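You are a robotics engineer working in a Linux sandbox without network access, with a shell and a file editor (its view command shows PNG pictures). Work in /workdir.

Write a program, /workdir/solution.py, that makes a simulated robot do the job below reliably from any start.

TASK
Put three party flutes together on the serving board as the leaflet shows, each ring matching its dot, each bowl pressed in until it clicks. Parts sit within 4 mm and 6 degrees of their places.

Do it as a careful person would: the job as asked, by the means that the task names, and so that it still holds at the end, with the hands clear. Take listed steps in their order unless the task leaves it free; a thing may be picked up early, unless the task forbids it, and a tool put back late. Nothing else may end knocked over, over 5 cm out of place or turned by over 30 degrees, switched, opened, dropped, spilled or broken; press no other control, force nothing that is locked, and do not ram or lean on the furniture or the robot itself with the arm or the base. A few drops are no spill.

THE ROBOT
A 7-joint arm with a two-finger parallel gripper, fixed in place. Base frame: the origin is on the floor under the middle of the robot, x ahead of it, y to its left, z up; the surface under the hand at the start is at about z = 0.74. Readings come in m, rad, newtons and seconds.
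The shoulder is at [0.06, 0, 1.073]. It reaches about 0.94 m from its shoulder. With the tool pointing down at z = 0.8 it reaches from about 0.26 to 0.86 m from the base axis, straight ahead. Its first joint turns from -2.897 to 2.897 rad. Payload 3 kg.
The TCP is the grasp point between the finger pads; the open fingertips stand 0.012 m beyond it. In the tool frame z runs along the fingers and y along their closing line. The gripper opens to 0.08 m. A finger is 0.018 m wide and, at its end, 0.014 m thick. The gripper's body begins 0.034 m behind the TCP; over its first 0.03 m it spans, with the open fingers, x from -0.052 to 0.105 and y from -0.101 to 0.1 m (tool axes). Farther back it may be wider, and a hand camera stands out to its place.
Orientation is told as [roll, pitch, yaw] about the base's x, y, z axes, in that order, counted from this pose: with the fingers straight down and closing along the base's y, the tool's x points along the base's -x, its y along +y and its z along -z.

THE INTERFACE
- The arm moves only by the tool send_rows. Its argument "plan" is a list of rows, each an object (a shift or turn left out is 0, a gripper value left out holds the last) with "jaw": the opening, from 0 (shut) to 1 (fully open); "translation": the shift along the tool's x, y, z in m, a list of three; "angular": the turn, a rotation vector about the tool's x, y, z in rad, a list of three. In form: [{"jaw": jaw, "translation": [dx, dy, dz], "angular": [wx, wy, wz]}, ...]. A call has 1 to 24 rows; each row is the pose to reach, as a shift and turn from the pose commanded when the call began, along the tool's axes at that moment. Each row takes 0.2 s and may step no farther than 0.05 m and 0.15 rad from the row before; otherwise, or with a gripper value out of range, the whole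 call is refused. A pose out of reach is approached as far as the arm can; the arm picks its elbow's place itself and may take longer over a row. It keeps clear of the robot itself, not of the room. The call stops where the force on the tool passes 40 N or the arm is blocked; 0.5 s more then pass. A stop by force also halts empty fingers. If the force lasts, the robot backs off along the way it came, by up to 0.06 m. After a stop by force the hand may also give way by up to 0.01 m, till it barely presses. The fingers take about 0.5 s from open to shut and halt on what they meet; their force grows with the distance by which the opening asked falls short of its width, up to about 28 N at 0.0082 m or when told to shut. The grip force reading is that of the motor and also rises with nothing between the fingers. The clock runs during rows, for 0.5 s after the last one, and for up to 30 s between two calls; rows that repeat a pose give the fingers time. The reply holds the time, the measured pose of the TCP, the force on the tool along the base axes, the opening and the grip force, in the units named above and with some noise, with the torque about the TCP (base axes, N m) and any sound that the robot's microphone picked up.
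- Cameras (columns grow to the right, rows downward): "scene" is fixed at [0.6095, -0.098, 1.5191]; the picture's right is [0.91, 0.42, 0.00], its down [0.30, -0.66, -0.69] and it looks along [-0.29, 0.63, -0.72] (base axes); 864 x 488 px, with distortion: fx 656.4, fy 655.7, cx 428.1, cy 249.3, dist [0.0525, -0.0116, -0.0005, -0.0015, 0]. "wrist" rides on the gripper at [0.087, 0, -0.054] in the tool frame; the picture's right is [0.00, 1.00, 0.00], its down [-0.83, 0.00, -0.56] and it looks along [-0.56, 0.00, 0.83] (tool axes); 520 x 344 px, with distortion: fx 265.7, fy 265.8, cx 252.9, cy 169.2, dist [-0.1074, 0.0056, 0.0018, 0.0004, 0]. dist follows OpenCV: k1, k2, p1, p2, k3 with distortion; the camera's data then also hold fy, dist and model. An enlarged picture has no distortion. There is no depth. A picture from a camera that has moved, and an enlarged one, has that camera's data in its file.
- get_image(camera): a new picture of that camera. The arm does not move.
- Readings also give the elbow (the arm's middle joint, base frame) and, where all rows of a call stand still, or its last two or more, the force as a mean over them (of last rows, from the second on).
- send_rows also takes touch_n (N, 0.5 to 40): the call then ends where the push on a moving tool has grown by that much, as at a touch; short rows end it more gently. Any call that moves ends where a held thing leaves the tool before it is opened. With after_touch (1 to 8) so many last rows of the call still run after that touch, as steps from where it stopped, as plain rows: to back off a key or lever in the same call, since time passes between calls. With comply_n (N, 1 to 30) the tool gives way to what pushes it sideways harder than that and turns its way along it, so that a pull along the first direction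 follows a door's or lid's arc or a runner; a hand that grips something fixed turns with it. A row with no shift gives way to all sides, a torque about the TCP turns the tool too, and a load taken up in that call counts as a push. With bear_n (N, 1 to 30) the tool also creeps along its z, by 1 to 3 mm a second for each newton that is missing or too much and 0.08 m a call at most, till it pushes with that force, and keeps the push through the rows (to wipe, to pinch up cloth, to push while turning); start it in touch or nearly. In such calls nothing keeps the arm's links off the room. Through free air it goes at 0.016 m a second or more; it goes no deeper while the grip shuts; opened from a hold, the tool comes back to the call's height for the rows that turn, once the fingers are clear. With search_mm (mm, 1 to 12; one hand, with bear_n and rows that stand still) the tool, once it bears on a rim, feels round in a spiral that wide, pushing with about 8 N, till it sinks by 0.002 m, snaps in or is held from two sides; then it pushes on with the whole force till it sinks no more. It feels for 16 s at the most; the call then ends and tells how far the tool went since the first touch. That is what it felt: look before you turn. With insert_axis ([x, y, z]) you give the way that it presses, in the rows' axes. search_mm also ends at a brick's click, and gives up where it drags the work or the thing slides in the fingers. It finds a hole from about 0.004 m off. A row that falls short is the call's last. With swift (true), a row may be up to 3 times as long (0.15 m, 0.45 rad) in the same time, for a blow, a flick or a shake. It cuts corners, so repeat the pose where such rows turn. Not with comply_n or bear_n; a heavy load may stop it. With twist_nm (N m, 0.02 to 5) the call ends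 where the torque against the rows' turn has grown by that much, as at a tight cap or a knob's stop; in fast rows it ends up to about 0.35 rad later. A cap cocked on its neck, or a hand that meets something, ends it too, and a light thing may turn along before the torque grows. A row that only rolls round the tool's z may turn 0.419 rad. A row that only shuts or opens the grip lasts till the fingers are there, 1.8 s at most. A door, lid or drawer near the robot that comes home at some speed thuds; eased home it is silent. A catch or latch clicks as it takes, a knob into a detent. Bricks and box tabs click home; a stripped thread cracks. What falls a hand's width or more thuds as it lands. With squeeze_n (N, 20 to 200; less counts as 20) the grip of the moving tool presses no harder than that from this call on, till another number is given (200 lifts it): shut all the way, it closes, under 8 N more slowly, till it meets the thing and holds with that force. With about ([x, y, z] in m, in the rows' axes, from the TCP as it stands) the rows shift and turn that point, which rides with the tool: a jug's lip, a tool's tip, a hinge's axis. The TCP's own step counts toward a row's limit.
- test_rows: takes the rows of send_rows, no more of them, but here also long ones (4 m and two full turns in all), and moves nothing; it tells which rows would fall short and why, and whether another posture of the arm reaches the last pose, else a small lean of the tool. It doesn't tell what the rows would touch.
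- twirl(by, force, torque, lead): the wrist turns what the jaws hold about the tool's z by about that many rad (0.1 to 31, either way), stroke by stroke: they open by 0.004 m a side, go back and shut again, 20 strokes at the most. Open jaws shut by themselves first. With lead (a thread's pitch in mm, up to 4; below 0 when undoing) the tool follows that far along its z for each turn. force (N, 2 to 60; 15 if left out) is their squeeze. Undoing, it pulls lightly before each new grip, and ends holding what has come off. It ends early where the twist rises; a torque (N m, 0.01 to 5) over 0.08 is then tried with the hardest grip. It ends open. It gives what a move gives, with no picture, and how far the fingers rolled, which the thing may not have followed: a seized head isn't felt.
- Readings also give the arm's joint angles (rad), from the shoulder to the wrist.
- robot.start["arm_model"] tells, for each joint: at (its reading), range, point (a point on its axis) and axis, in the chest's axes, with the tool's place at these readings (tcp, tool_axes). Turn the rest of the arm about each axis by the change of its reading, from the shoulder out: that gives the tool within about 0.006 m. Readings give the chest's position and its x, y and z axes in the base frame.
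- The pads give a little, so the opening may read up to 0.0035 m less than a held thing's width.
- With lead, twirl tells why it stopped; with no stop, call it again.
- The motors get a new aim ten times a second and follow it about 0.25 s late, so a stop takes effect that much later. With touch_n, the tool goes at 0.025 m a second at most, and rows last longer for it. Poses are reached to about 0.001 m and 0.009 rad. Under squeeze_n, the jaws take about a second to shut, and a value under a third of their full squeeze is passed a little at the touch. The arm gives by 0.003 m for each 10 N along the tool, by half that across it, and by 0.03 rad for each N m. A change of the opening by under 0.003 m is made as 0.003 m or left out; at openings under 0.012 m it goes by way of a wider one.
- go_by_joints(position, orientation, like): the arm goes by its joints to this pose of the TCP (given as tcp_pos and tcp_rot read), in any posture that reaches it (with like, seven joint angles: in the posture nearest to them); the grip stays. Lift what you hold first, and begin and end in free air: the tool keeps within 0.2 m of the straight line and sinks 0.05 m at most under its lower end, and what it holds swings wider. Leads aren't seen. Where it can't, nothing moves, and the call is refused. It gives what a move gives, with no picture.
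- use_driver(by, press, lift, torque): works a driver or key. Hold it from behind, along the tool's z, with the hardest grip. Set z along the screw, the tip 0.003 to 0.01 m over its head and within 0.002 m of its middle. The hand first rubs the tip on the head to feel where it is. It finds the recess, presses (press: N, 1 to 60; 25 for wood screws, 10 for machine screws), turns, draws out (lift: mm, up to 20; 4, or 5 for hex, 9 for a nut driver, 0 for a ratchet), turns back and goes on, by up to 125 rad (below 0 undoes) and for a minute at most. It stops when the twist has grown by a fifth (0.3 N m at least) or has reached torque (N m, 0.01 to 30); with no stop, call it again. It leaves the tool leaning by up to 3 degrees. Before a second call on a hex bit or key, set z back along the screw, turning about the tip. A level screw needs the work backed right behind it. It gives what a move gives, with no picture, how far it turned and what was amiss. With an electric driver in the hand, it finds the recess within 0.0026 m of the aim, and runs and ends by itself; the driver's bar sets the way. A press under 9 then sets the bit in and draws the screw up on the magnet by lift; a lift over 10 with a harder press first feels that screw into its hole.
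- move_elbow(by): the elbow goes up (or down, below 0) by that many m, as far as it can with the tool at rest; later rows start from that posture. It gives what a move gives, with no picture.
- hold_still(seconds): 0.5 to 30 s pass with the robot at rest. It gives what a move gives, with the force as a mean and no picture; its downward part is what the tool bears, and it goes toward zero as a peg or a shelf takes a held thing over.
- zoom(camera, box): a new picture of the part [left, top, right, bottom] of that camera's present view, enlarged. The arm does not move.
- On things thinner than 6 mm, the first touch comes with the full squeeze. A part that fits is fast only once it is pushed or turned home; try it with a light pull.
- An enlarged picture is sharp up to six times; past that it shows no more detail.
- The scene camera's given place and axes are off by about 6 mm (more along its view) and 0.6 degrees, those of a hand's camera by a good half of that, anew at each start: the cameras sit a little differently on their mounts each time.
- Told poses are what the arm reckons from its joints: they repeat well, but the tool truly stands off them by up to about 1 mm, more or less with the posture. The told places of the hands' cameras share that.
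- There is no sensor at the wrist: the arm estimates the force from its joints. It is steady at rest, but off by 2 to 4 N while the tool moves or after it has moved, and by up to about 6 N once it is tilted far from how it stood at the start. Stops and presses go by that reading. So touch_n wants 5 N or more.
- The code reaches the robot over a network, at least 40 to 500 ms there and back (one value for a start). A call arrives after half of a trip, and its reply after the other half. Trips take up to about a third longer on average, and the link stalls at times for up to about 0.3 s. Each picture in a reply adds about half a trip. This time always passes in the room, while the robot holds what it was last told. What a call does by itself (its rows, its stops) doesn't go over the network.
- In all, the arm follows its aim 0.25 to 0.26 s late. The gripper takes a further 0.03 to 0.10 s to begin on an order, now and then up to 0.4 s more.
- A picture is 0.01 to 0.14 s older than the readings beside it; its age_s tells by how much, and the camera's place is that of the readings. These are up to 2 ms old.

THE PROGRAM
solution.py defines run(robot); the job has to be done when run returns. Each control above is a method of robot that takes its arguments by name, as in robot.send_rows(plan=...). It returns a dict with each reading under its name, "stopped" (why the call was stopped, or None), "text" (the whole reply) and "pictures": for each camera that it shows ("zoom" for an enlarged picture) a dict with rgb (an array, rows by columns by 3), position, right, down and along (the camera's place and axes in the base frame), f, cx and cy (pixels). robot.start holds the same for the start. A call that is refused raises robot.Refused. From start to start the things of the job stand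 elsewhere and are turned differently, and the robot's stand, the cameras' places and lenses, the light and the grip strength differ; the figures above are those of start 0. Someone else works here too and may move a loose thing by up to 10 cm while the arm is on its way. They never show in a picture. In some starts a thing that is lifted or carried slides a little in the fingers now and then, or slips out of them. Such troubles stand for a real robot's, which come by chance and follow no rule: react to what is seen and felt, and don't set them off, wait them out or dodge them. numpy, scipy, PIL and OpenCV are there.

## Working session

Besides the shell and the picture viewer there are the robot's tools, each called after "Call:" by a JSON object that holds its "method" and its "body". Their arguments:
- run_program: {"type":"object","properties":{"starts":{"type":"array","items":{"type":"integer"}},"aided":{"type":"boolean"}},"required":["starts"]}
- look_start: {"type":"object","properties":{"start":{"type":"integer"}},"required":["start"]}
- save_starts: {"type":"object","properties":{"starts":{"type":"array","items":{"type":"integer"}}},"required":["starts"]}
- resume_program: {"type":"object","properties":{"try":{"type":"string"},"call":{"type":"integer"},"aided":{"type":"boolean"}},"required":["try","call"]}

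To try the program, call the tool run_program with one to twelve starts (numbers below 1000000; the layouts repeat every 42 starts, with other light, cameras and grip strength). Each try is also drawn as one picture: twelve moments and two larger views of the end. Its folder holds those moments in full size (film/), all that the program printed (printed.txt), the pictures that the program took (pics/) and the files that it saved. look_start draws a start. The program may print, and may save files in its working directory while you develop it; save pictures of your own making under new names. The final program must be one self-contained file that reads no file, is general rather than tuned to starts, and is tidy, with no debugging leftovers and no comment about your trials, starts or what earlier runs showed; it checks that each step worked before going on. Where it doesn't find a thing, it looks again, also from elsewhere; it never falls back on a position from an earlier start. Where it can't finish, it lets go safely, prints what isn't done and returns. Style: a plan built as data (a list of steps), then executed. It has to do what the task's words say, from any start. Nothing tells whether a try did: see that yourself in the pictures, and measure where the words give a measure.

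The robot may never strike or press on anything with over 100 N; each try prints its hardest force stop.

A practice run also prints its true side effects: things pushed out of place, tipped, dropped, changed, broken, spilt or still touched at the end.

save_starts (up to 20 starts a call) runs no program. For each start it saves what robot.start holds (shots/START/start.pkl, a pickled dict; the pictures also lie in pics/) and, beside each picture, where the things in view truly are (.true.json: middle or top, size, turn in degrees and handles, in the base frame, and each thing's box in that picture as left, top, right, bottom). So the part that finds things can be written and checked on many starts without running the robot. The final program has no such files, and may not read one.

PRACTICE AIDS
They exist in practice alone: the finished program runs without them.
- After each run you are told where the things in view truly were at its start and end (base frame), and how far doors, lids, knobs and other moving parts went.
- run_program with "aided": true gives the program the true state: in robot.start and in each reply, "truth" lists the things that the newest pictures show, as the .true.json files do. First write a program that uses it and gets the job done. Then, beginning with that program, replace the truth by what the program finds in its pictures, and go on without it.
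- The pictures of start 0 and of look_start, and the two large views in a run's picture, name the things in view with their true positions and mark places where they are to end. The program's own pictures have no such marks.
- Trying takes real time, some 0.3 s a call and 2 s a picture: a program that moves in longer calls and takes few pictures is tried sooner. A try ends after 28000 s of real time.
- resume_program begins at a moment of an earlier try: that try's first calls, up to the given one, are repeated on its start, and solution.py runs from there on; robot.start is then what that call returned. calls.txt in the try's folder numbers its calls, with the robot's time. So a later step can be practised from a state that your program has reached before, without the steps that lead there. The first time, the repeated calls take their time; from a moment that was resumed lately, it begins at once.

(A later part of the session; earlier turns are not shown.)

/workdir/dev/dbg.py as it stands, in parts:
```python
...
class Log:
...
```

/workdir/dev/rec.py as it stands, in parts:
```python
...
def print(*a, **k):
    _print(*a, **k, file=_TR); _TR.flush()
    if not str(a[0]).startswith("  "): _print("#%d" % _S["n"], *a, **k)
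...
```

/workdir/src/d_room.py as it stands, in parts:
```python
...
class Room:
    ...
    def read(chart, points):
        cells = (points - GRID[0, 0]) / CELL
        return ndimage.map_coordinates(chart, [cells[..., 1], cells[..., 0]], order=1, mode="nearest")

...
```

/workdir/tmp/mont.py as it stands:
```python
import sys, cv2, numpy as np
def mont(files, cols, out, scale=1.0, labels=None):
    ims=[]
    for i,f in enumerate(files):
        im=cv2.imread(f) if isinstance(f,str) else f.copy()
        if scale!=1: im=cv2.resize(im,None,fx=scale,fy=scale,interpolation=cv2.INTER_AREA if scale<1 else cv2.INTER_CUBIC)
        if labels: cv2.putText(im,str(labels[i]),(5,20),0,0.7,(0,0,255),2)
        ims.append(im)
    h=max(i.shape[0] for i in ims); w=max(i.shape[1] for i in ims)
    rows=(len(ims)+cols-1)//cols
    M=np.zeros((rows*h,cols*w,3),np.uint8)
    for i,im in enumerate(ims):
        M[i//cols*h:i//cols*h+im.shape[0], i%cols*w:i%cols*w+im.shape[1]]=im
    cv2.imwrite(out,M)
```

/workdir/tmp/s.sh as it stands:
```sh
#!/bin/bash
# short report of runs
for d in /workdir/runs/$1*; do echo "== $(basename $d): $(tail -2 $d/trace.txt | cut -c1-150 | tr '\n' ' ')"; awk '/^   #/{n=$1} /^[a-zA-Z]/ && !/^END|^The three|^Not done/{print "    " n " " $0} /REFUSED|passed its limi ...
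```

Call:
{"method": "run_program", "body": {"starts": [27,30,33,3,11,19], "aided": true}}

```text
start 27: the program ran to its end; ended at 703 s after 566 calls; force stops 0; side effects: none; picture: runs/015_start27/film.png
truly, at the start (base frame, m): serving board middle [0.381, 0.521, 0.749], turned -46.0 degrees; flute foot middle [0.269, 0.453, 0.756], turned 134.0 degrees; red marker ring middle [0.753, 0.326, 0.745], turned -45.0 degrees; flute foot middle [0.235, 0.806, 0.756], turned 45.0 degrees; teal marker ring middle [0.135, 0.518, 0.745], turned -117.0 degrees; flute foot middle [0.444, 0.622, 0.756], turned -10.0 degrees; purple marker ring middle [0.378, 0.663, 0.745], turned -52.0 degrees; flute bowl middle [0.367, 0.358, 0.816], turned -18.0 degrees; flute bowl middle [0.5, 0.319, 0.816], turned -48.0 degrees; flute bowl middle [0.564, 0.366, 0.816], turned -71.0 degrees
truly, at the end (base frame, m): flute bowl middle [0.328, 0.591, 0.848], turned -165.0 degrees; flute bowl middle [0.389, 0.527, 0.848], turned -142.0 degrees; flute bowl middle [0.45, 0.465, 0.848], turned -71.0 degrees; flute leaflet middle [0.672, 0.676, 0.873], turned -31.0 degrees
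#56 put the foot at the teal dot: the foot is not as it was seen
#277 put the bowl at the red dot: the bowl did not go into its place
#343 put the bowl at the red dot: the bowl did not go into its place
#408 put the bowl at the red dot: the bowl did not go into its place
#566 The three flutes are put together.
#566 END calls=566 clock=703 cpu=49

start 30: the program ran to its end; ended at 1676 s after 1081 calls; force stops 0; side effects: none; picture: runs/015_start30/film.png
truly, at the start (base frame, m): serving board middle [0.456, 0.055, 0.749], turned 115.0 degrees; flute foot middle [0.536, 0.348, 0.756], turned -120.0 degrees; red marker ring middle [0.654, -0.003, 0.745], turned -87.0 degrees; flute foot middle [0.687, 0.344, 0.756], turned 98.0 degrees; teal marker ring middle [0.546, -0.21, 0.745], turned -66.0 degrees; flute foot middle [0.701, 0.219, 0.756], turned 76.0 degrees; purple marker ring middle [0.713, -0.126, 0.745], turned 77.0 degrees; flute bowl middle [0.648, -0.061, 0.816], turned -84.0 degrees; flute bowl middle [0.569, -0.289, 0.816], turned -56.0 degrees; flute bowl middle [0.731, -0.066, 0.816], turned -94.0 degrees
truly, at the end (base frame, m): serving board middle [0.436, 0.036, 0.749], turned 105.0 degrees; flute foot middle [0.527, 0.008, 0.756], turned -157.0 degrees; red marker ring middle [0.526, 0.008, 0.753], turned -8.0 degrees; flute foot middle [0.404, 0.118, 0.768], turned 82.0 degrees; teal marker ring middle [0.425, 0.034, 0.765], turned 101.0 degrees; flute foot middle [0.426, 0.034, 0.768], turned 56.0 degrees; purple marker ring middle [0.405, 0.118, 0.765], turned 134.0 degrees; flute bowl middle [0.426, 0.034, 0.848], turned 33.0 degrees; flute bowl middle [0.527, 0.008, 0.836], turned -173.0 degrees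; flute bowl middle [0.416, 0.087, 0.832], turned -28.0 degrees; e-shaped letter middle [0.64, -0.474, 0.794], turned -90.0 degrees; s-shaped letter middle [0.64, -0.55, 0.794], turned 90.0 degrees; r-shaped letter middle [0.64, -0.626, 0.795], turned -90.0 degrees
e bowl at the teal dot: the bowl did not go into its place
#471 put the bowl at the purple dot: the bowl was not seen in its place
#531 put the bowl at the purple dot: the bowl was not seen in its place
#589 put the bowl at the purple dot: the bowl did not go into its place
#597 put the bowl at the purple dot: something has been moved
#647 put the bowl at the purple dot: the bowl was not seen in its place
#781 put the foot at the teal dot: no gold foot was found
#829 put the foot at the teal dot: the foot cannot be got at
#829 put the foot at the teal dot: the foot cannot be got at
#829 put the foot at the teal dot: the foot cannot be got at
#829 put the foot at the teal dot: the foot cannot be got at
#829 put the foot at the teal dot: the foot cannot be got at
#829 put the foot at the teal dot: the foot cannot be got at
#829 put the foot at the teal dot: the foot cannot be got at
#848 press the bowl at the red dot till it clicks: the bowl did not click
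#935 put the foot at the purple dot: the foot cannot be got at
#935 put the foot at the purple dot: the foot cannot be got at
#935 put the foot at the purple dot: the foot cannot be got at
#935 put the foot at the purple dot: the foot cannot be got at
#935 put the foot at the purple dot: the foot cannot be got at
#935 put the foot at the purple dot: the foot cannot be got at
#935 put the foot at the purple dot: the foot cannot be got at
#935 put the foot at the purple dot: the foot cannot be got at
#1009 put the bowl at the red dot: the bowl was not seen in its place
#1081 put the foot at the red dot: the foot cannot be got at
#1081 put the foot at the red dot: the foot cannot be got at
#1081 put the foot at the red dot: the foot cannot be got at
#1081 put the foot at the red dot: the foot cannot be got at
#1081 put the foot at the red dot: the foot cannot be got at
#1081 put the foot at the red dot: the foot cannot be got at
#1081 put the foot at the red dot: the foot cannot be got at
#1081 put the foot at the red dot: the foot cannot be got at
#1081 Not done: put the foot at the red dot; put the foot at the teal dot; put the foot at the purple dot; put the ring at the red dot; put the ring at the teal dot; put the ring at the purple dot; put the bowl at the red dot; press the bowl at the red dot till it clicks; put the bowl at the teal dot; press the bowl at the teal dot till it clicks; put the bowl at the purple dot; press the bowl at the purple dot till it clicks
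#1081 END calls=1081 clock=1676 cpu=141

start 33: the program ran to its end; ended at 628 s after 434 calls; force stops 0; side effects: none; picture: runs/015_start33/film.png
truly, at the start (base frame, m): serving board middle [0.602, 0.104, 0.749], turned 93.0 degrees; flute foot middle [0.72, 0.251, 0.756], turned 109.0 degrees; red marker ring middle [0.817, -0.161, 0.745], turned -125.0 degrees; flute foot middle [0.766, 0.37, 0.756], turned 29.0 degrees; teal marker ring middle [0.679, 0.325, 0.745], turned 148.0 degrees; flute foot middle [0.849, 0.175, 0.756], turned 15.0 degrees; purple marker ring middle [0.825, 0.012, 0.745], turned -28.0 degrees; flute bowl middle [0.604, -0.088, 0.816], turned -82.0 degrees; flute bowl middle [0.672, -0.167, 0.816], turned -105.0 degrees; flute bowl middle [0.797, -0.081, 0.816], turned -114.0 degrees
truly, at the end (base frame, m): serving board middle [0.602, 0.104, 0.749], turned 93.0 degrees; flute foot middle [0.587, 0.191, 0.768], turned 100.0 degrees; red marker ring middle [0.596, 0.016, 0.765], turned -57.0 degrees; flute foot middle [0.591, 0.1, 0.772], turned 55.0 degrees; teal marker ring middle [0.591, 0.098, 0.77], turned 122.0 degrees; flute foot middle [0.597, 0.016, 0.768], turned -45.0 degrees; purple marker ring middle [0.586, 0.19, 0.765], turned 6.0 degrees; flute bowl middle [0.595, 0.112, 0.851], turned -161.0 degrees; flute bowl middle [0.587, 0.191, 0.848], turned -158.0 degrees; flute bowl middle [0.597, 0.016, 0.848], turned -121.0 degrees
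#354 put the bowl at the red dot: the bowl was not seen in its place
#434 The three flutes are put together.
#434 END calls=434 clock=628 cpu=41

start 3: the program ran to its end; ended at 527 s after 349 calls; force stops 0; side effects: none; picture: runs/015_start3/film.png
truly, at the start (base frame, m): serving board middle [0.408, 0.021, 0.749], turned -174.0 degrees; flute foot middle [0.677, 0.251, 0.756], turned -171.0 degrees; red marker ring middle [0.463, 0.17, 0.745], turned 131.0 degrees; flute foot middle [0.426, 0.459, 0.756], turned -45.0 degrees; teal marker ring middle [0.71, 0.029, 0.745], turned 70.0 degrees; flute foot middle [0.503, 0.337, 0.756], turned -12.0 degrees; purple marker ring middle [0.636, -0.173, 0.745], turned 72.0 degrees; flute bowl middle [0.454, -0.112, 0.816], turned -114.0 degrees; flute bowl middle [0.465, -0.243, 0.816], turned -77.0 degrees; flute bowl middle [0.67, -0.045, 0.816], turned -87.0 degrees; e-shaped letter middle [0.59, -0.424, 0.794], turned -90.0 degrees; s-shaped letter middle [0.59, -0.5, 0.794], turned 90.0 degrees; r-shaped letter middle [0.59, -0.576, 0.795], turned -90.0 degrees
truly, at the end (base frame, m): serving board middle [0.409, 0.021, 0.749], turned -174.0 degrees; flute foot middle [0.323, 0.0, 0.768], turned 19.0 degrees; red marker ring middle [0.496, 0.021, 0.765], turned 132.0 degrees; flute foot middle [0.411, 0.011, 0.768], turned -167.0 degrees; teal marker ring middle [0.41, 0.011, 0.765], turned 23.0 degrees; flute foot middle [0.497, 0.021, 0.768], turned -74.0 degrees; purple marker ring middle [0.53, 0.262, 0.745], turned -40.0 degrees; flute bowl middle [0.411, 0.011, 0.848], turned -97.0 degrees; flute bowl middle [0.497, 0.021, 0.848], turned 70.0 degrees; flute bowl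 middle [0.67, -0.045, 0.816], turned -87.0 degrees
#222 put the ring at the purple dot: a posture was refused (it found no way there; nothing moved)
#224 put the ring at the purple dot: a posture was refused (it found no way there; nothing moved)
#226 put the ring at the purple dot: a posture was refused (it found no way there; nothing moved)
#228 put the ring at the purple dot: a posture was refused (it found no way there; nothing moved)
#232 put the ring at the purple dot: a posture was refused (it found no way there; nothing moved)
#233 put the ring at the purple dot: a posture was refused (it found no way there; nothing moved)
#235 put the ring at the purple dot: a posture was refused (it found no way there; nothing moved)
#238 put the ring at the purple dot: a posture was refused (it found no way there; nothing moved)
#349 Not done: put the ring at the purple dot; put the bowl at the purple dot; press the bowl at the purple dot till it clicks
#349 END calls=349 clock=526 cpu=83

start 11: the program ran to its end; ended at 552 s after 403 calls; force stops 0; side effects: none; picture: runs/015_start11/film.png
truly, at the start (base frame, m): serving board middle [0.451, 0.084, 0.749], turned -170.0 degrees; flute foot middle [0.454, 0.413, 0.756], turned 174.0 degrees; red marker ring middle [0.718, -0.236, 0.745], turned -8.0 degrees; flute foot middle [0.539, 0.348, 0.756], turned 8.0 degrees; teal marker ring middle [0.641, 0.221, 0.745], turned -130.0 degrees; flute foot middle [0.667, 0.411, 0.756], turned -65.0 degrees; purple marker ring middle [0.595, -0.226, 0.745], turned -84.0 degrees; flute bowl middle [0.484, -0.085, 0.816], turned -80.0 degrees; flute bowl middle [0.531, -0.165, 0.816], turned -67.0 degrees; flute bowl middle [0.674, -0.057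, 0.816], turned -70.0 degrees
truly, at the end (base frame, m): serving board middle [0.451, 0.084, 0.749], turned -170.0 degrees; flute foot middle [0.365, 0.059, 0.768], turned -5.0 degrees; red marker ring middle [0.538, 0.09, 0.765], turned 45.0 degrees; flute foot middle [0.538, 0.089, 0.768], turned -22.0 degrees; teal marker ring middle [0.453, 0.072, 0.765], turned -155.0 degrees; flute foot middle [0.453, 0.073, 0.768], turned -74.0 degrees; purple marker ring middle [0.364, 0.059, 0.765], turned 153.0 degrees; flute bowl middle [0.453, 0.073, 0.848], turned -130.0 degrees; flute bowl middle [0.538, 0.089, 0.848], turned 104.0 degrees; flute bowl middle [0.365, 0.059, 0.848], turned -152.0 degrees
#89 put the foot at the purple dot: the foot is not as it was seen
#319 put the bowl at the teal dot: a bowl had to be moved to get at the bowl
#403 The three flutes are put together.
#403 END calls=403 clock=552 cpu=53

start 19: the program ran to its end; ended at 584 s after 463 calls; force stops 0; side effects: none; picture: runs/015_start19/film.png
truly, at the start (base frame, m): serving board middle [0.311, 0.474, 0.749], turned -152.0 degrees; flute foot middle [0.214, 0.601, 0.756], turned 147.0 degrees; red marker ring middle [0.386, 0.331, 0.745], turned 102.0 degrees; flute foot middle [0.32, 0.76, 0.756], turned -31.0 degrees; teal marker ring middle [0.499, 0.436, 0.745], turned -84.0 degrees; flute foot middle [0.167, 0.729, 0.756], turned -141.0 degrees; purple marker ring middle [0.63, 0.471, 0.745], turned 11.0 degrees; flute bowl middle [0.457, 0.365, 0.816], turned -32.0 degrees; flute bowl middle [0.518, 0.262, 0.816], turned -68.0 degrees; flute bowl middle [0.545, 0.525, 0.816], turned -68.0 degrees
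truly, at the end (base frame, m): serving board middle [0.311, 0.474, 0.749], turned -152.0 degrees; flute foot middle [0.393, 0.506, 0.768], turned 64.0 degrees; red marker ring middle [0.393, 0.506, 0.765], turned 109.0 degrees; teal marker ring middle [0.315, 0.463, 0.765], turned -121.0 degrees; flute foot middle [0.315, 0.464, 0.768], turned -155.0 degrees; flute bowl middle [0.393, 0.506, 0.848], turned -91.0 degrees; flute bowl middle [0.238, 0.423, 0.848], turned -74.0 degrees; flute bowl middle [0.315, 0.464, 0.848], turned -83.0 degrees
#122 put the foot at the purple dot: the foot was not seen in its place
#300 put the bowl at the red dot: the bowl did not go into its place
#356 put the bowl at the teal dot: the bowl is not where it was seen
#463 The three flutes are put together.
#463 END calls=463 clock=584 cpu=41
```

```bash
cd /workdir && tmp/s.sh 015 25; cat tmp/tr.sh
```

```text
== 015_start11: The three flutes are put together. END calls=403 clock=552 cpu=53 
    #79-89 put the foot at the purple dot: the foot is not as it was seen
   #308-319 t=442 cpu=0.9 put_aside() -> None 
    #289-319 put the bowl at the teal dot: a bowl had to be moved to get at the bowl
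== 015_start19: The three flutes are put together. END calls=463 clock=584 cpu=41 
    #87-122 put the foot at the purple dot: the foot was not seen in its place
   #275-300 t=379 cpu=1.6 put_aside() -> None 
    #238-300 put the bowl at the red dot: the bowl did not go into its place
    #349-356 put the bowl at the teal dot: the bowl is not where it was seen
== 015_start27: The three flutes are put together. END calls=566 clock=703 cpu=49 
    #49-56 put the foot at the teal dot: the foot is not as it was seen
   #259-277 t=349 cpu=1.4 put_aside() -> None 
    #219-277 put the bowl at the red dot: the bowl did not go into its place
   #325-343 t=429 cpu=1.5 put_aside() -> None 
    #281-343 put the bowl at the red dot: the bowl did not go into its place
   #390-408 t=509 cpu=1.4 put_aside() -> None 
    #347-408 put the bowl at the red dot: the bowl did not go into its place
== 015_start3: Not done: put the ring at the purple dot; put the bowl at the purple dot; press the bowl at the purple dot till it clicks END calls=349 clock=526 cpu=83 
   REFUSED go_by_joints it found no way there; nothing moved
    #200-222 put the ring at the purple dot: a posture was refused (it found no way there; nothing moved)
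   REFUSED go_by_joints it found no way there; nothing moved
    #222-224 put the ring at the purple dot: a posture was refused (it found no way there; nothing moved)
   REFUSED go_by_joints it found no way there; nothing moved
    #224-226 put the ring at the purple dot: a posture was refused (it found no way there; nothing moved)
   REFUSED go_by_joints it found no way there; nothing moved
    #226-228 put the ring at the purple dot: a posture was refused (it found no way there; nothing moved)
   REFUSED go_by_joints it found no way there; nothing moved
    #228-232 put the ring at the purple dot: a posture was refused (it found no way there; nothing moved)
   REFUSED go_by_joints it found no way there; nothing moved
    #232-233 put the ring at the purple dot: a posture was refused (it found no way there; nothing moved)
   REFUSED go_by_joints it found no way there; nothing moved
    #233-235 put the ring at the purple dot: a posture was refused (it found no way there; nothing moved)
   REFUSED go_by_joints it found no way there; nothing moved
    #235-238 put the ring at the purple dot: a posture was refused (it found no way there; nothing moved)
   #238-251 t=388 cpu=0.9 put_aside() -> None 
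== 015_start30: Not done: put the foot at the red dot; put the foot at the teal dot; put the foot at the purple dot; put the ring at the red dot; put the ring at the  END calls=1081 clock=1676 cpu=141 
    #109-127 put the ring at the red dot: the ring is not as it was seen
    #127-131 put the ring at the red dot: something has been moved
    #131-149 put the ring at the red dot: the ring left the fingers
   #349-369 t=512 cpu=3.1 put_aside() -> None 
    #308-369 put the bowl at the teal dot: the bowl did not go into its place
    #425-471 put the bowl at the purple dot: the bowl was not seen in its place
    #477-531 put the bowl at the purple dot: the bowl was not seen in its place
   #574-589 t=834 cpu=1.3 put_aside() -> None 
    #537-589 put the bowl at the purple dot: the bowl did not go into its place
    #593-597 put the bowl at the purple dot: something has been moved
    #597-647 put the bowl at the purple dot: the bowl was not seen in its place
    #653-781 put the foot at the teal dot: no gold foot was found
    #790-829 put the foot at the teal dot: the foot cannot be got at
    #829-829 put the foot at the teal dot: the foot cannot be got at
    #829-829 put the foot at the teal dot: the foot cannot be got at
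    #829-829 put the foot at the teal dot: the foot cannot be got at
    #829-829 put the foot at the teal dot: the foot cannot be got at
    #829-829 put the foot at the teal dot: the foot cannot be got at
    #829-829 put the foot at the teal dot: the foot cannot be got at
   #829-848 t=1295 press_home(red) RAISED
    #829-848 press the bowl at the red dot till it clicks: the bowl did not click
    #851-935 put the foot at the purple dot: the foot cannot be got at
    #935-935 put the foot at the purple dot: the foot cannot be got at
    #935-935 put the foot at the purple dot: the foot cannot be got at
    #935-935 put the foot at the purple dot: the foot cannot be got at
== 015_start33: The three flutes are put together. END calls=434 clock=628 cpu=41 
    #290-354 put the bowl at the red dot: the bowl was not seen in its place
#!/bin/bash
# trace lines of a run between two call numbers
awk -v a=$2 -v b=$3 '{ if (match($1,/^#[0-9]+(-[0-9]+)?/)) { split(substr($1,2),p,"-"); n=(p[2]=="")?p[1]:p[2] } if (n+0>=a && n+0<=b) print }' /workdir/runs/$1/trace.txt | grep -v "watch() -> False" | sed 's/stopped in row/row/; s/the force on the tool changed by as much as was asked.*got/TOUCH/; s/^ *//' | cut -c1-${4:-190}
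```

View /workdir/runs/015_start33/film.png

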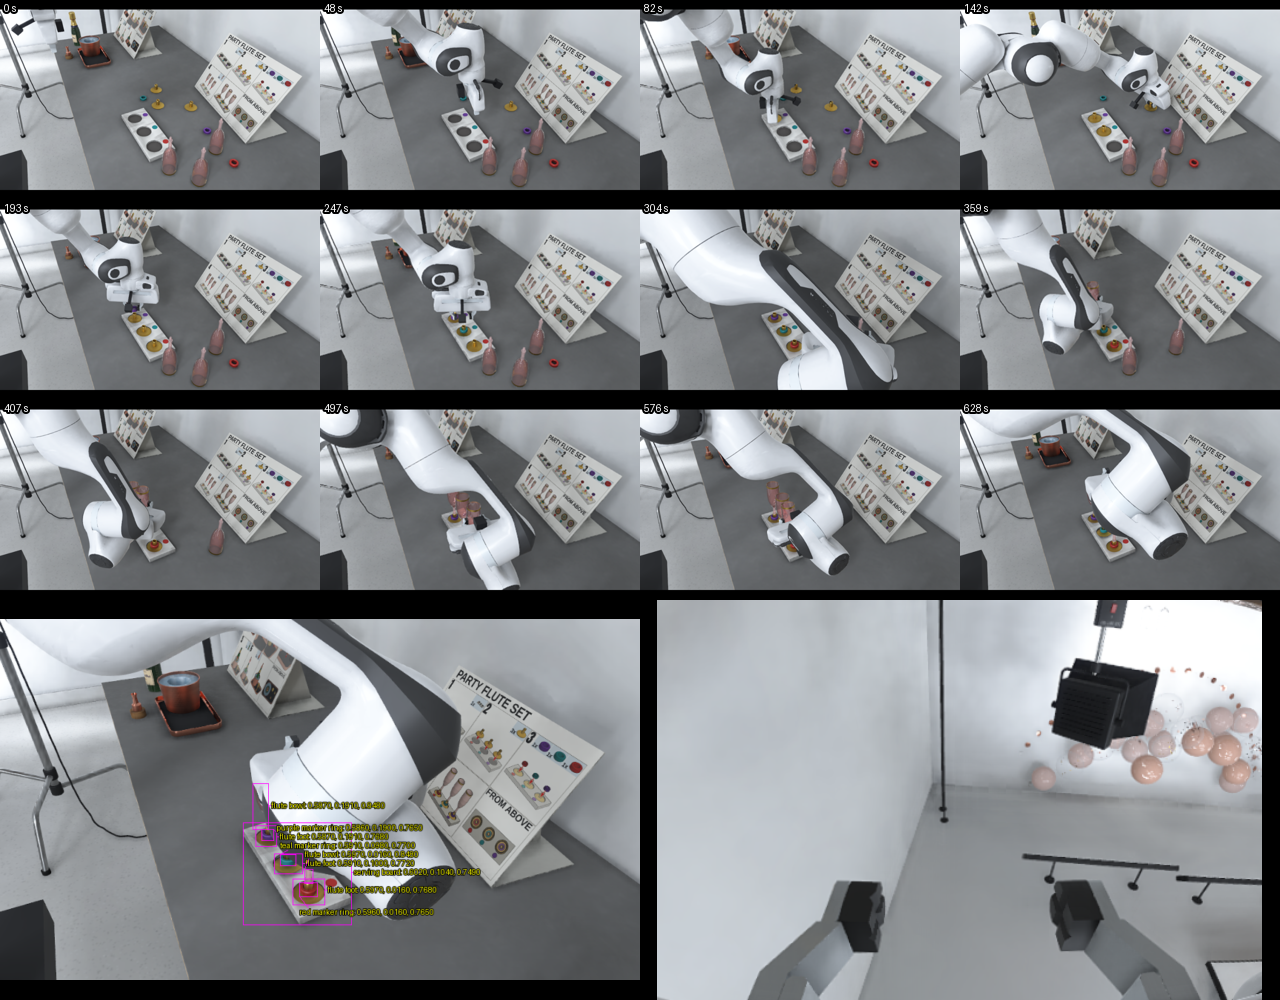

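```bash
cd /workdir && tmp/tr.sh 015_start33 235 440 220
```

```text
#238 stop=None heard=snap F=[0.9, -0.8, 23.6]
#232-239 t=359 cpu=0.0 press(0.0045) -> True [3.1 1.3 5. ]
#242-242 t=362 cpu=0.1 sits(view, ('bowl', 'purple')) -> True 
#195-242 t=362 cpu=4.6 fit_part(bowl, purple) -> None 
#242-242 t=362 cpu=0.8 plan([96], 0.0800) -> Route(joints=False n=26 rise=6 z=[ 0.26  0.97 -0.  ]) 
#242-256 t=389 cpu=1.2 pick([2 bowl]) -> True w=0.0436 q=[-0.21  1.   -0.4   1.78  1.54  1.94  0.38]
#261-261 t=389 cpu=0.8 plan([48]) -> Route(joints=False n=30 rise=2 z=[0.71 0.71 0.  ]) 
#267-269 t=404 cpu=0.2 check_grip() -> None bowl/pink@[-0.0578  0.0002  0.0064]^[ 1. -0. -0.]
#261-277 t=412 cpu=1.3 carry([1 bowl], 0.0170) -> bowl/pink@[0.5911 0.1041 0.9237]^[-0. -0. -1.] q=[ 0.26  0.45 -0.34  2.5   2.32  1.53 -2.89]
#282 stop=row 6: TOUCH heard=None F=[4.2, 0.3, 3.9]
#281-282 t=418 cpu=0.0 lower(bowl/pink@[0.5911 0.1041 0.9237]^[-0. -0. -1.], 0.0010) -> 0.0031 [4.2 0.3 3.9]
#286 stop=None heard=snap F=[0.9, -0.1, 15.1]
#282-287 t=424 cpu=0.0 press(0.0051) -> True [3.6 0.7 4.3]
#290-290 t=427 cpu=0.1 sits(view, ('bowl', 'teal')) -> True 
#242-290 t=427 cpu=2.9 fit_part(bowl, teal) -> None 
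#290-290 t=427 cpu=0.6 plan([48], 0.0800) -> Route(joints=False n=27 rise=6 z=[ 0.71  0.71 -0.  ]) 
#290-303 t=452 cpu=1.2 pick([1 bowl]) -> True w=0.0434 q=[-0.11  1.09 -0.29  1.54  2.16  1.5   0.58]
#308-308 t=452 cpu=0.9 plan([48]) -> Route(joints=False n=30 rise=2 z=[0.13 0.99 0.  ]) 
#314-316 t=467 cpu=1.0 check_grip() -> None bowl/pink@[-0.0561 -0.0004  0.    ]^[ 1. -0. -0.]
#308-323 t=475 cpu=2.2 carry([1 bowl], 0.0170) -> bowl/pink@[0.596  0.0163 0.9237]^[-0. -0. -1.] q=[ 0.2   0.8  -0.63  2.01  1.63  2.03 -2.71]
#328 stop=row 5: TOUCH heard=None F=[3.2, 1.2, 3.7]
#327-328 t=481 cpu=0.0 lower(bowl/pink@[0.596  0.0163 0.9237]^[-0. -0. -1.], 0.0010) -> 0.0116 [3.2 1.2 3.7]
#334 stop=row 5: TOUCH heard=None F=[2.3, 0.2, 3.0]
#333-334 t=489 cpu=0.0 lower(bowl/pink@[0.596  0.0163 0.9237]^[-0. -0. -1.], 0.0010) -> 0.0116 [2.3 0.2 3. ]
#340 stop=row 5: TOUCH heard=None F=[2.8, 0.9, 1.3]
#339-340 t=498 cpu=0.0 lower(bowl/pink@[0.596  0.0163 0.9237]^[-0. -0. -1.], 0.0010) -> 0.0117 [2.8 0.9 1.3]
#342-343 t=503 cpu=0.0 lower(bowl/pink@[0.596  0.0163 0.9237]^[-0. -0. -1.], 0.0010) -> -0.0004 [2.  0.6 1.9]
#343-351 t=511 cpu=0.0 press(0.0016) -> False [3.9 2.4 4.4]
#354-354 t=514 cpu=0.1 sits(view, ('bowl', 'red')) -> None 
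#290-354 t=514 fit_part(bowl, red) RAISED
put the bowl at the red dot: the bowl was not seen in its place
#354-354 t=514 cpu=0.3 plan([100]) -> Route(joints=False n=24 rise=6 z=[-0.32 -0.06 -0.95]) 
#359-359 t=526 cpu=0.0 sits(view, ('bowl', 'red')) -> False 
#359-359 t=526 cpu=0.1 sits(view, ('bowl', 'teal')) -> True 
#359-359 t=526 cpu=0.1 sits(view, ('bowl', 'purple')) -> True 
#359-359 t=526 cpu=0.1 sits(view, ('ring', 'red')) -> True 
#359-359 t=526 cpu=0.0 sits(view, ('ring', 'teal')) -> True 
#359-359 t=526 cpu=0.0 sits(view, ('ring', 'purple')) -> True 
#359-359 t=526 cpu=0.1 sits(view, ('foot', 'red')) -> True 
#359-359 t=526 cpu=0.1 sits(view, ('foot', 'teal')) -> True 
#359-359 t=526 cpu=0.0 sits(view, ('foot', 'purple')) -> True 
#354-359 t=526 cpu=1.1 inspect_board() -> None board [0.6012 0.1054 0.7577] 93.09 ('red', 'teal', 'purple')
#359-359 t=526 cpu=0.2 plan([100]) -> Route(joints=False n=4 rise=0 z=[-0.32 -0.06 -0.95]) 
#362-362 t=530 cpu=0.3 plan([100]) -> Route(joints=False n=10 rise=0 z=[-0.04 -0.06 -1.  ]) 
#365-365 t=535 cpu=0.3 plan([100]) -> Route(joints=False n=16 rise=1 z=[-0.05  0.06 -1.  ]) 
#369-369 t=542 cpu=0.2 plan([100]) -> Route(joints=False n=10 rise=1 z=[-0.08 -0.01 -1.  ]) 
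#362-373 t=548 cpu=2.7 examine(('bowl', 'pink'), [0.6837 0.0475 0.7597]) -> bowl/pink@[0.5919 0.058  0.9209]^[-0.001 -0.203 -0.979] 
#359-373 t=548 cpu=3.2 search([('bowl', 'pink')]) -> None 
bowl/pink@[0.5919 0.058  0.9209]^[-0.001 -0.203 -0.979]
#373-373 t=548 cpu=0.6 plan([48], 0.0800) -> Route(joints=False n=24 rise=1 z=[-0.06  0.98 -0.2 ]) 
#373-385 t=574 cpu=0.9 pick([1 bowl]) -> True w=0.0437 q=[ 0.19  0.74 -0.53  1.94  1.4   1.82 -2.71]
#390-390 t=574 cpu=0.8 plan([48]) -> Route(joints=False n=10 rise=2 z=[0.13 0.99 0.  ]) 
#395-397 t=584 cpu=0.6 check_grip() -> None bowl/pink@[-0.0531  0.0001  0.0002]^[ 1.  0. -0.]
#390-402 t=589 cpu=1.6 carry([1 bowl], 0.0170) -> bowl/pink@[0.5954 0.0169 0.9237]^[-0. -0. -1.] q=[ 0.09  0.74 -0.51  2.01  1.57  1.94 -2.71]
#407 stop=row 4: TOUCH heard=None F=[1.5, 0.4, 3.2]
#406-407 t=595 cpu=0.0 lower(bowl/pink@[0.5954 0.0169 0.9237]^[-0. -0. -1.], 0.0010) -> 0.0121 [1.5 0.4 3.2]
#413 stop=row 4: TOUCH heard=None F=[3.3, 1.8, 2.5]
#412-413 t=602 cpu=0.0 lower(bowl/pink@[0.5954 0.0169 0.9237]^[-0. -0. -1.], 0.0010) -> 0.0123 [3.3 1.8 2.5]
#416 stop=row 4: TOUCH heard=None F=[1.6, 0.5, 3.1]
#415-416 t=605 cpu=0.0 lower(bowl/pink@[0.5954 0.0169 0.9237]^[-0. -0. -1.], 0.0010) -> 0.0123 [1.6 0.5 3.1]
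#419 stop=row 4: TOUCH heard=None F=[2.6, 0.5, 2.2]
#418-419 t=609 cpu=0.0 lower(bowl/pink@[0.5954 0.0169 0.9237]^[-0. -0. -1.], 0.0010) -> 0.0123 [2.6 0.5 2.2]
#424-425 t=617 cpu=0.0 lower(bowl/pink@[0.5954 0.0169 0.9237]^[-0. -0. -1.], 0.0010) -> 0.0012 [2.4 0.4 7. ]
#429 stop=None heard=snap F=[-0.1, 0.0, 18.5]
#425-430 t=622 cpu=0.0 press(0.0032) -> True [1.2 0.5 4.7]
#433-433 t=625 cpu=0.1 sits(view, ('bowl', 'red')) -> True 
#359-433 t=625 cpu=6.2 fit_part(bowl, red) -> None 
#433-434 t=628 cpu=0.0 stand_clear() -> None 
The three flutes are put together.
END calls=434 clock=628 cpu=41
```

```bash
cd /workdir && cat > tmp/tt.py <<'E'
# truth changes over a run: tt.py RUN [a b]
exec(open('dev/dbg.py').read())
L=Log(sys.argv[1]); a,b=(int(sys.argv[2]),int(sys.argv[3])) if len(sys.argv)>3 else (0,9999)
e=[L.calls[n][4].get('truth') for n in sorted(L.calls) if L.calls[n][4].get('truth')]
print(len(e),len(L.calls)); print(e[-1][:3])
for n in sorted(L.calls):
    if a<=n<=b:
        c=L.calls[n]; t=c[4].get('truth')
        print(n,c[2],c[3] if c[2]!='go_by_joints' else '', c[4].get('tcp_pos'), c[4].get('ft_force'), c[4].get('grip_width'), len(t) if t else None)
E
python3 tmp/tt.py 015_start33 335 356
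```

```text
434 434
[{'name': 'serving board', 'centre': [0.602, 0.104, 0.749], 'size': [0.27, 0.104, 0.018], 'yaw': 93.0, 'tilt': 0, 'foot_top_z': [0.74, 0.758]}, {'name': 'flute foot', 'centre': [0.587, 0.191, 0.768], 'size': [0.057, 0.057, 0.032], 'yaw': 100.0, 'tilt': 0, 'foot_top_z': [0.752, 0.784]}, {'name': 'flute foot', 'centre': [0.591, 0.1, 0.772], 'size': [0.057, 0.057, 0.032], 'yaw': 55.0, 'tilt': 10, 'foot_top_z': [0.751, 0.794]}]
335 send_rows {} [0.5963, 0.0179, 0.8848] [2.2, 0.5, 1.0] 0.0434 7
336 send_rows {'touch_n': 14} [0.5956, 0.0145, 0.8847] [2.8, 0.8, 1.7] 0.0434 7
337 send_rows {'touch_n': 14} [0.595, 0.0137, 0.8846] [0.8, 1.0, 1.9] 0.0434 7
338 send_rows {'touch_n': 14} [0.5961, 0.0143, 0.8844] [3.0, 0.7, 0.9] 0.0434 7
339 send_rows {'touch_n': 14} [0.5948, 0.0118, 0.8846] [1.8, 1.3, 1.4] 0.0434 7
340 send_rows {'touch_n': 7} [0.5949, 0.0124, 0.8793] [2.8, 0.9, 1.3] 0.0434 7
341 send_rows {} [0.5946, 0.0123, 0.8848] [2.1, 1.4, 0.8] 0.0434 7
342 send_rows {'touch_n': 14} [0.596, 0.0214, 0.8847] [2.6, 0.7, 2.2] 0.0434 7
343 send_rows {'touch_n': 7} [0.5963, 0.0211, 0.8672] [2.0, 0.6, 1.9] 0.0434 7
344 send_rows {} [0.5964, 0.0212, 0.8671] [0.9, 0.4, 6.7] 0.0434 7
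345 send_rows {} [0.5967, 0.0212, 0.867] [0.7, 0.5, 9.4] 0.0434 7
346 send_rows {} [0.5975, 0.0213, 0.8668] [0.2, -0.2, 15.1] 0.0434 7
347 send_rows {} [0.5972, 0.0213, 0.8668] [2.8, 1.5, 17.3] 0.0434 7
348 send_rows {} [0.5978, 0.0224, 0.8666] [0.4, 0.7, 21.7] 0.0434 7
349 send_rows {} [0.5974, 0.0223, 0.8665] [1.0, -0.4, 26.2] 0.0434 7
350 send_rows {} [0.5976, 0.0232, 0.8655] [0.4, 1.1, 25.6] 0.0434 7
351 send_rows {} [0.5963, 0.0222, 0.8658] [3.9, 2.4, 4.4] 0.0434 7
352 send_rows {} [0.596, 0.021, 0.8649] [1.9, 1.2, 1.3] 0.0592 7
353 send_rows {} [0.5885, -0.0381, 0.8754] [2.2, 1.1, 0.7] 0.0592 6
354 get_image {'camera': 'wrist'} None None None 9
355 send_rows {} [0.5877, -0.0384, 1.0544] [2.2, 1.7, 1.1] 0.0592 9
356 send_rows {} [0.5346, 0.0721, 1.0329] [-0.5, 0.7, -0.2] 0.0799 9
```

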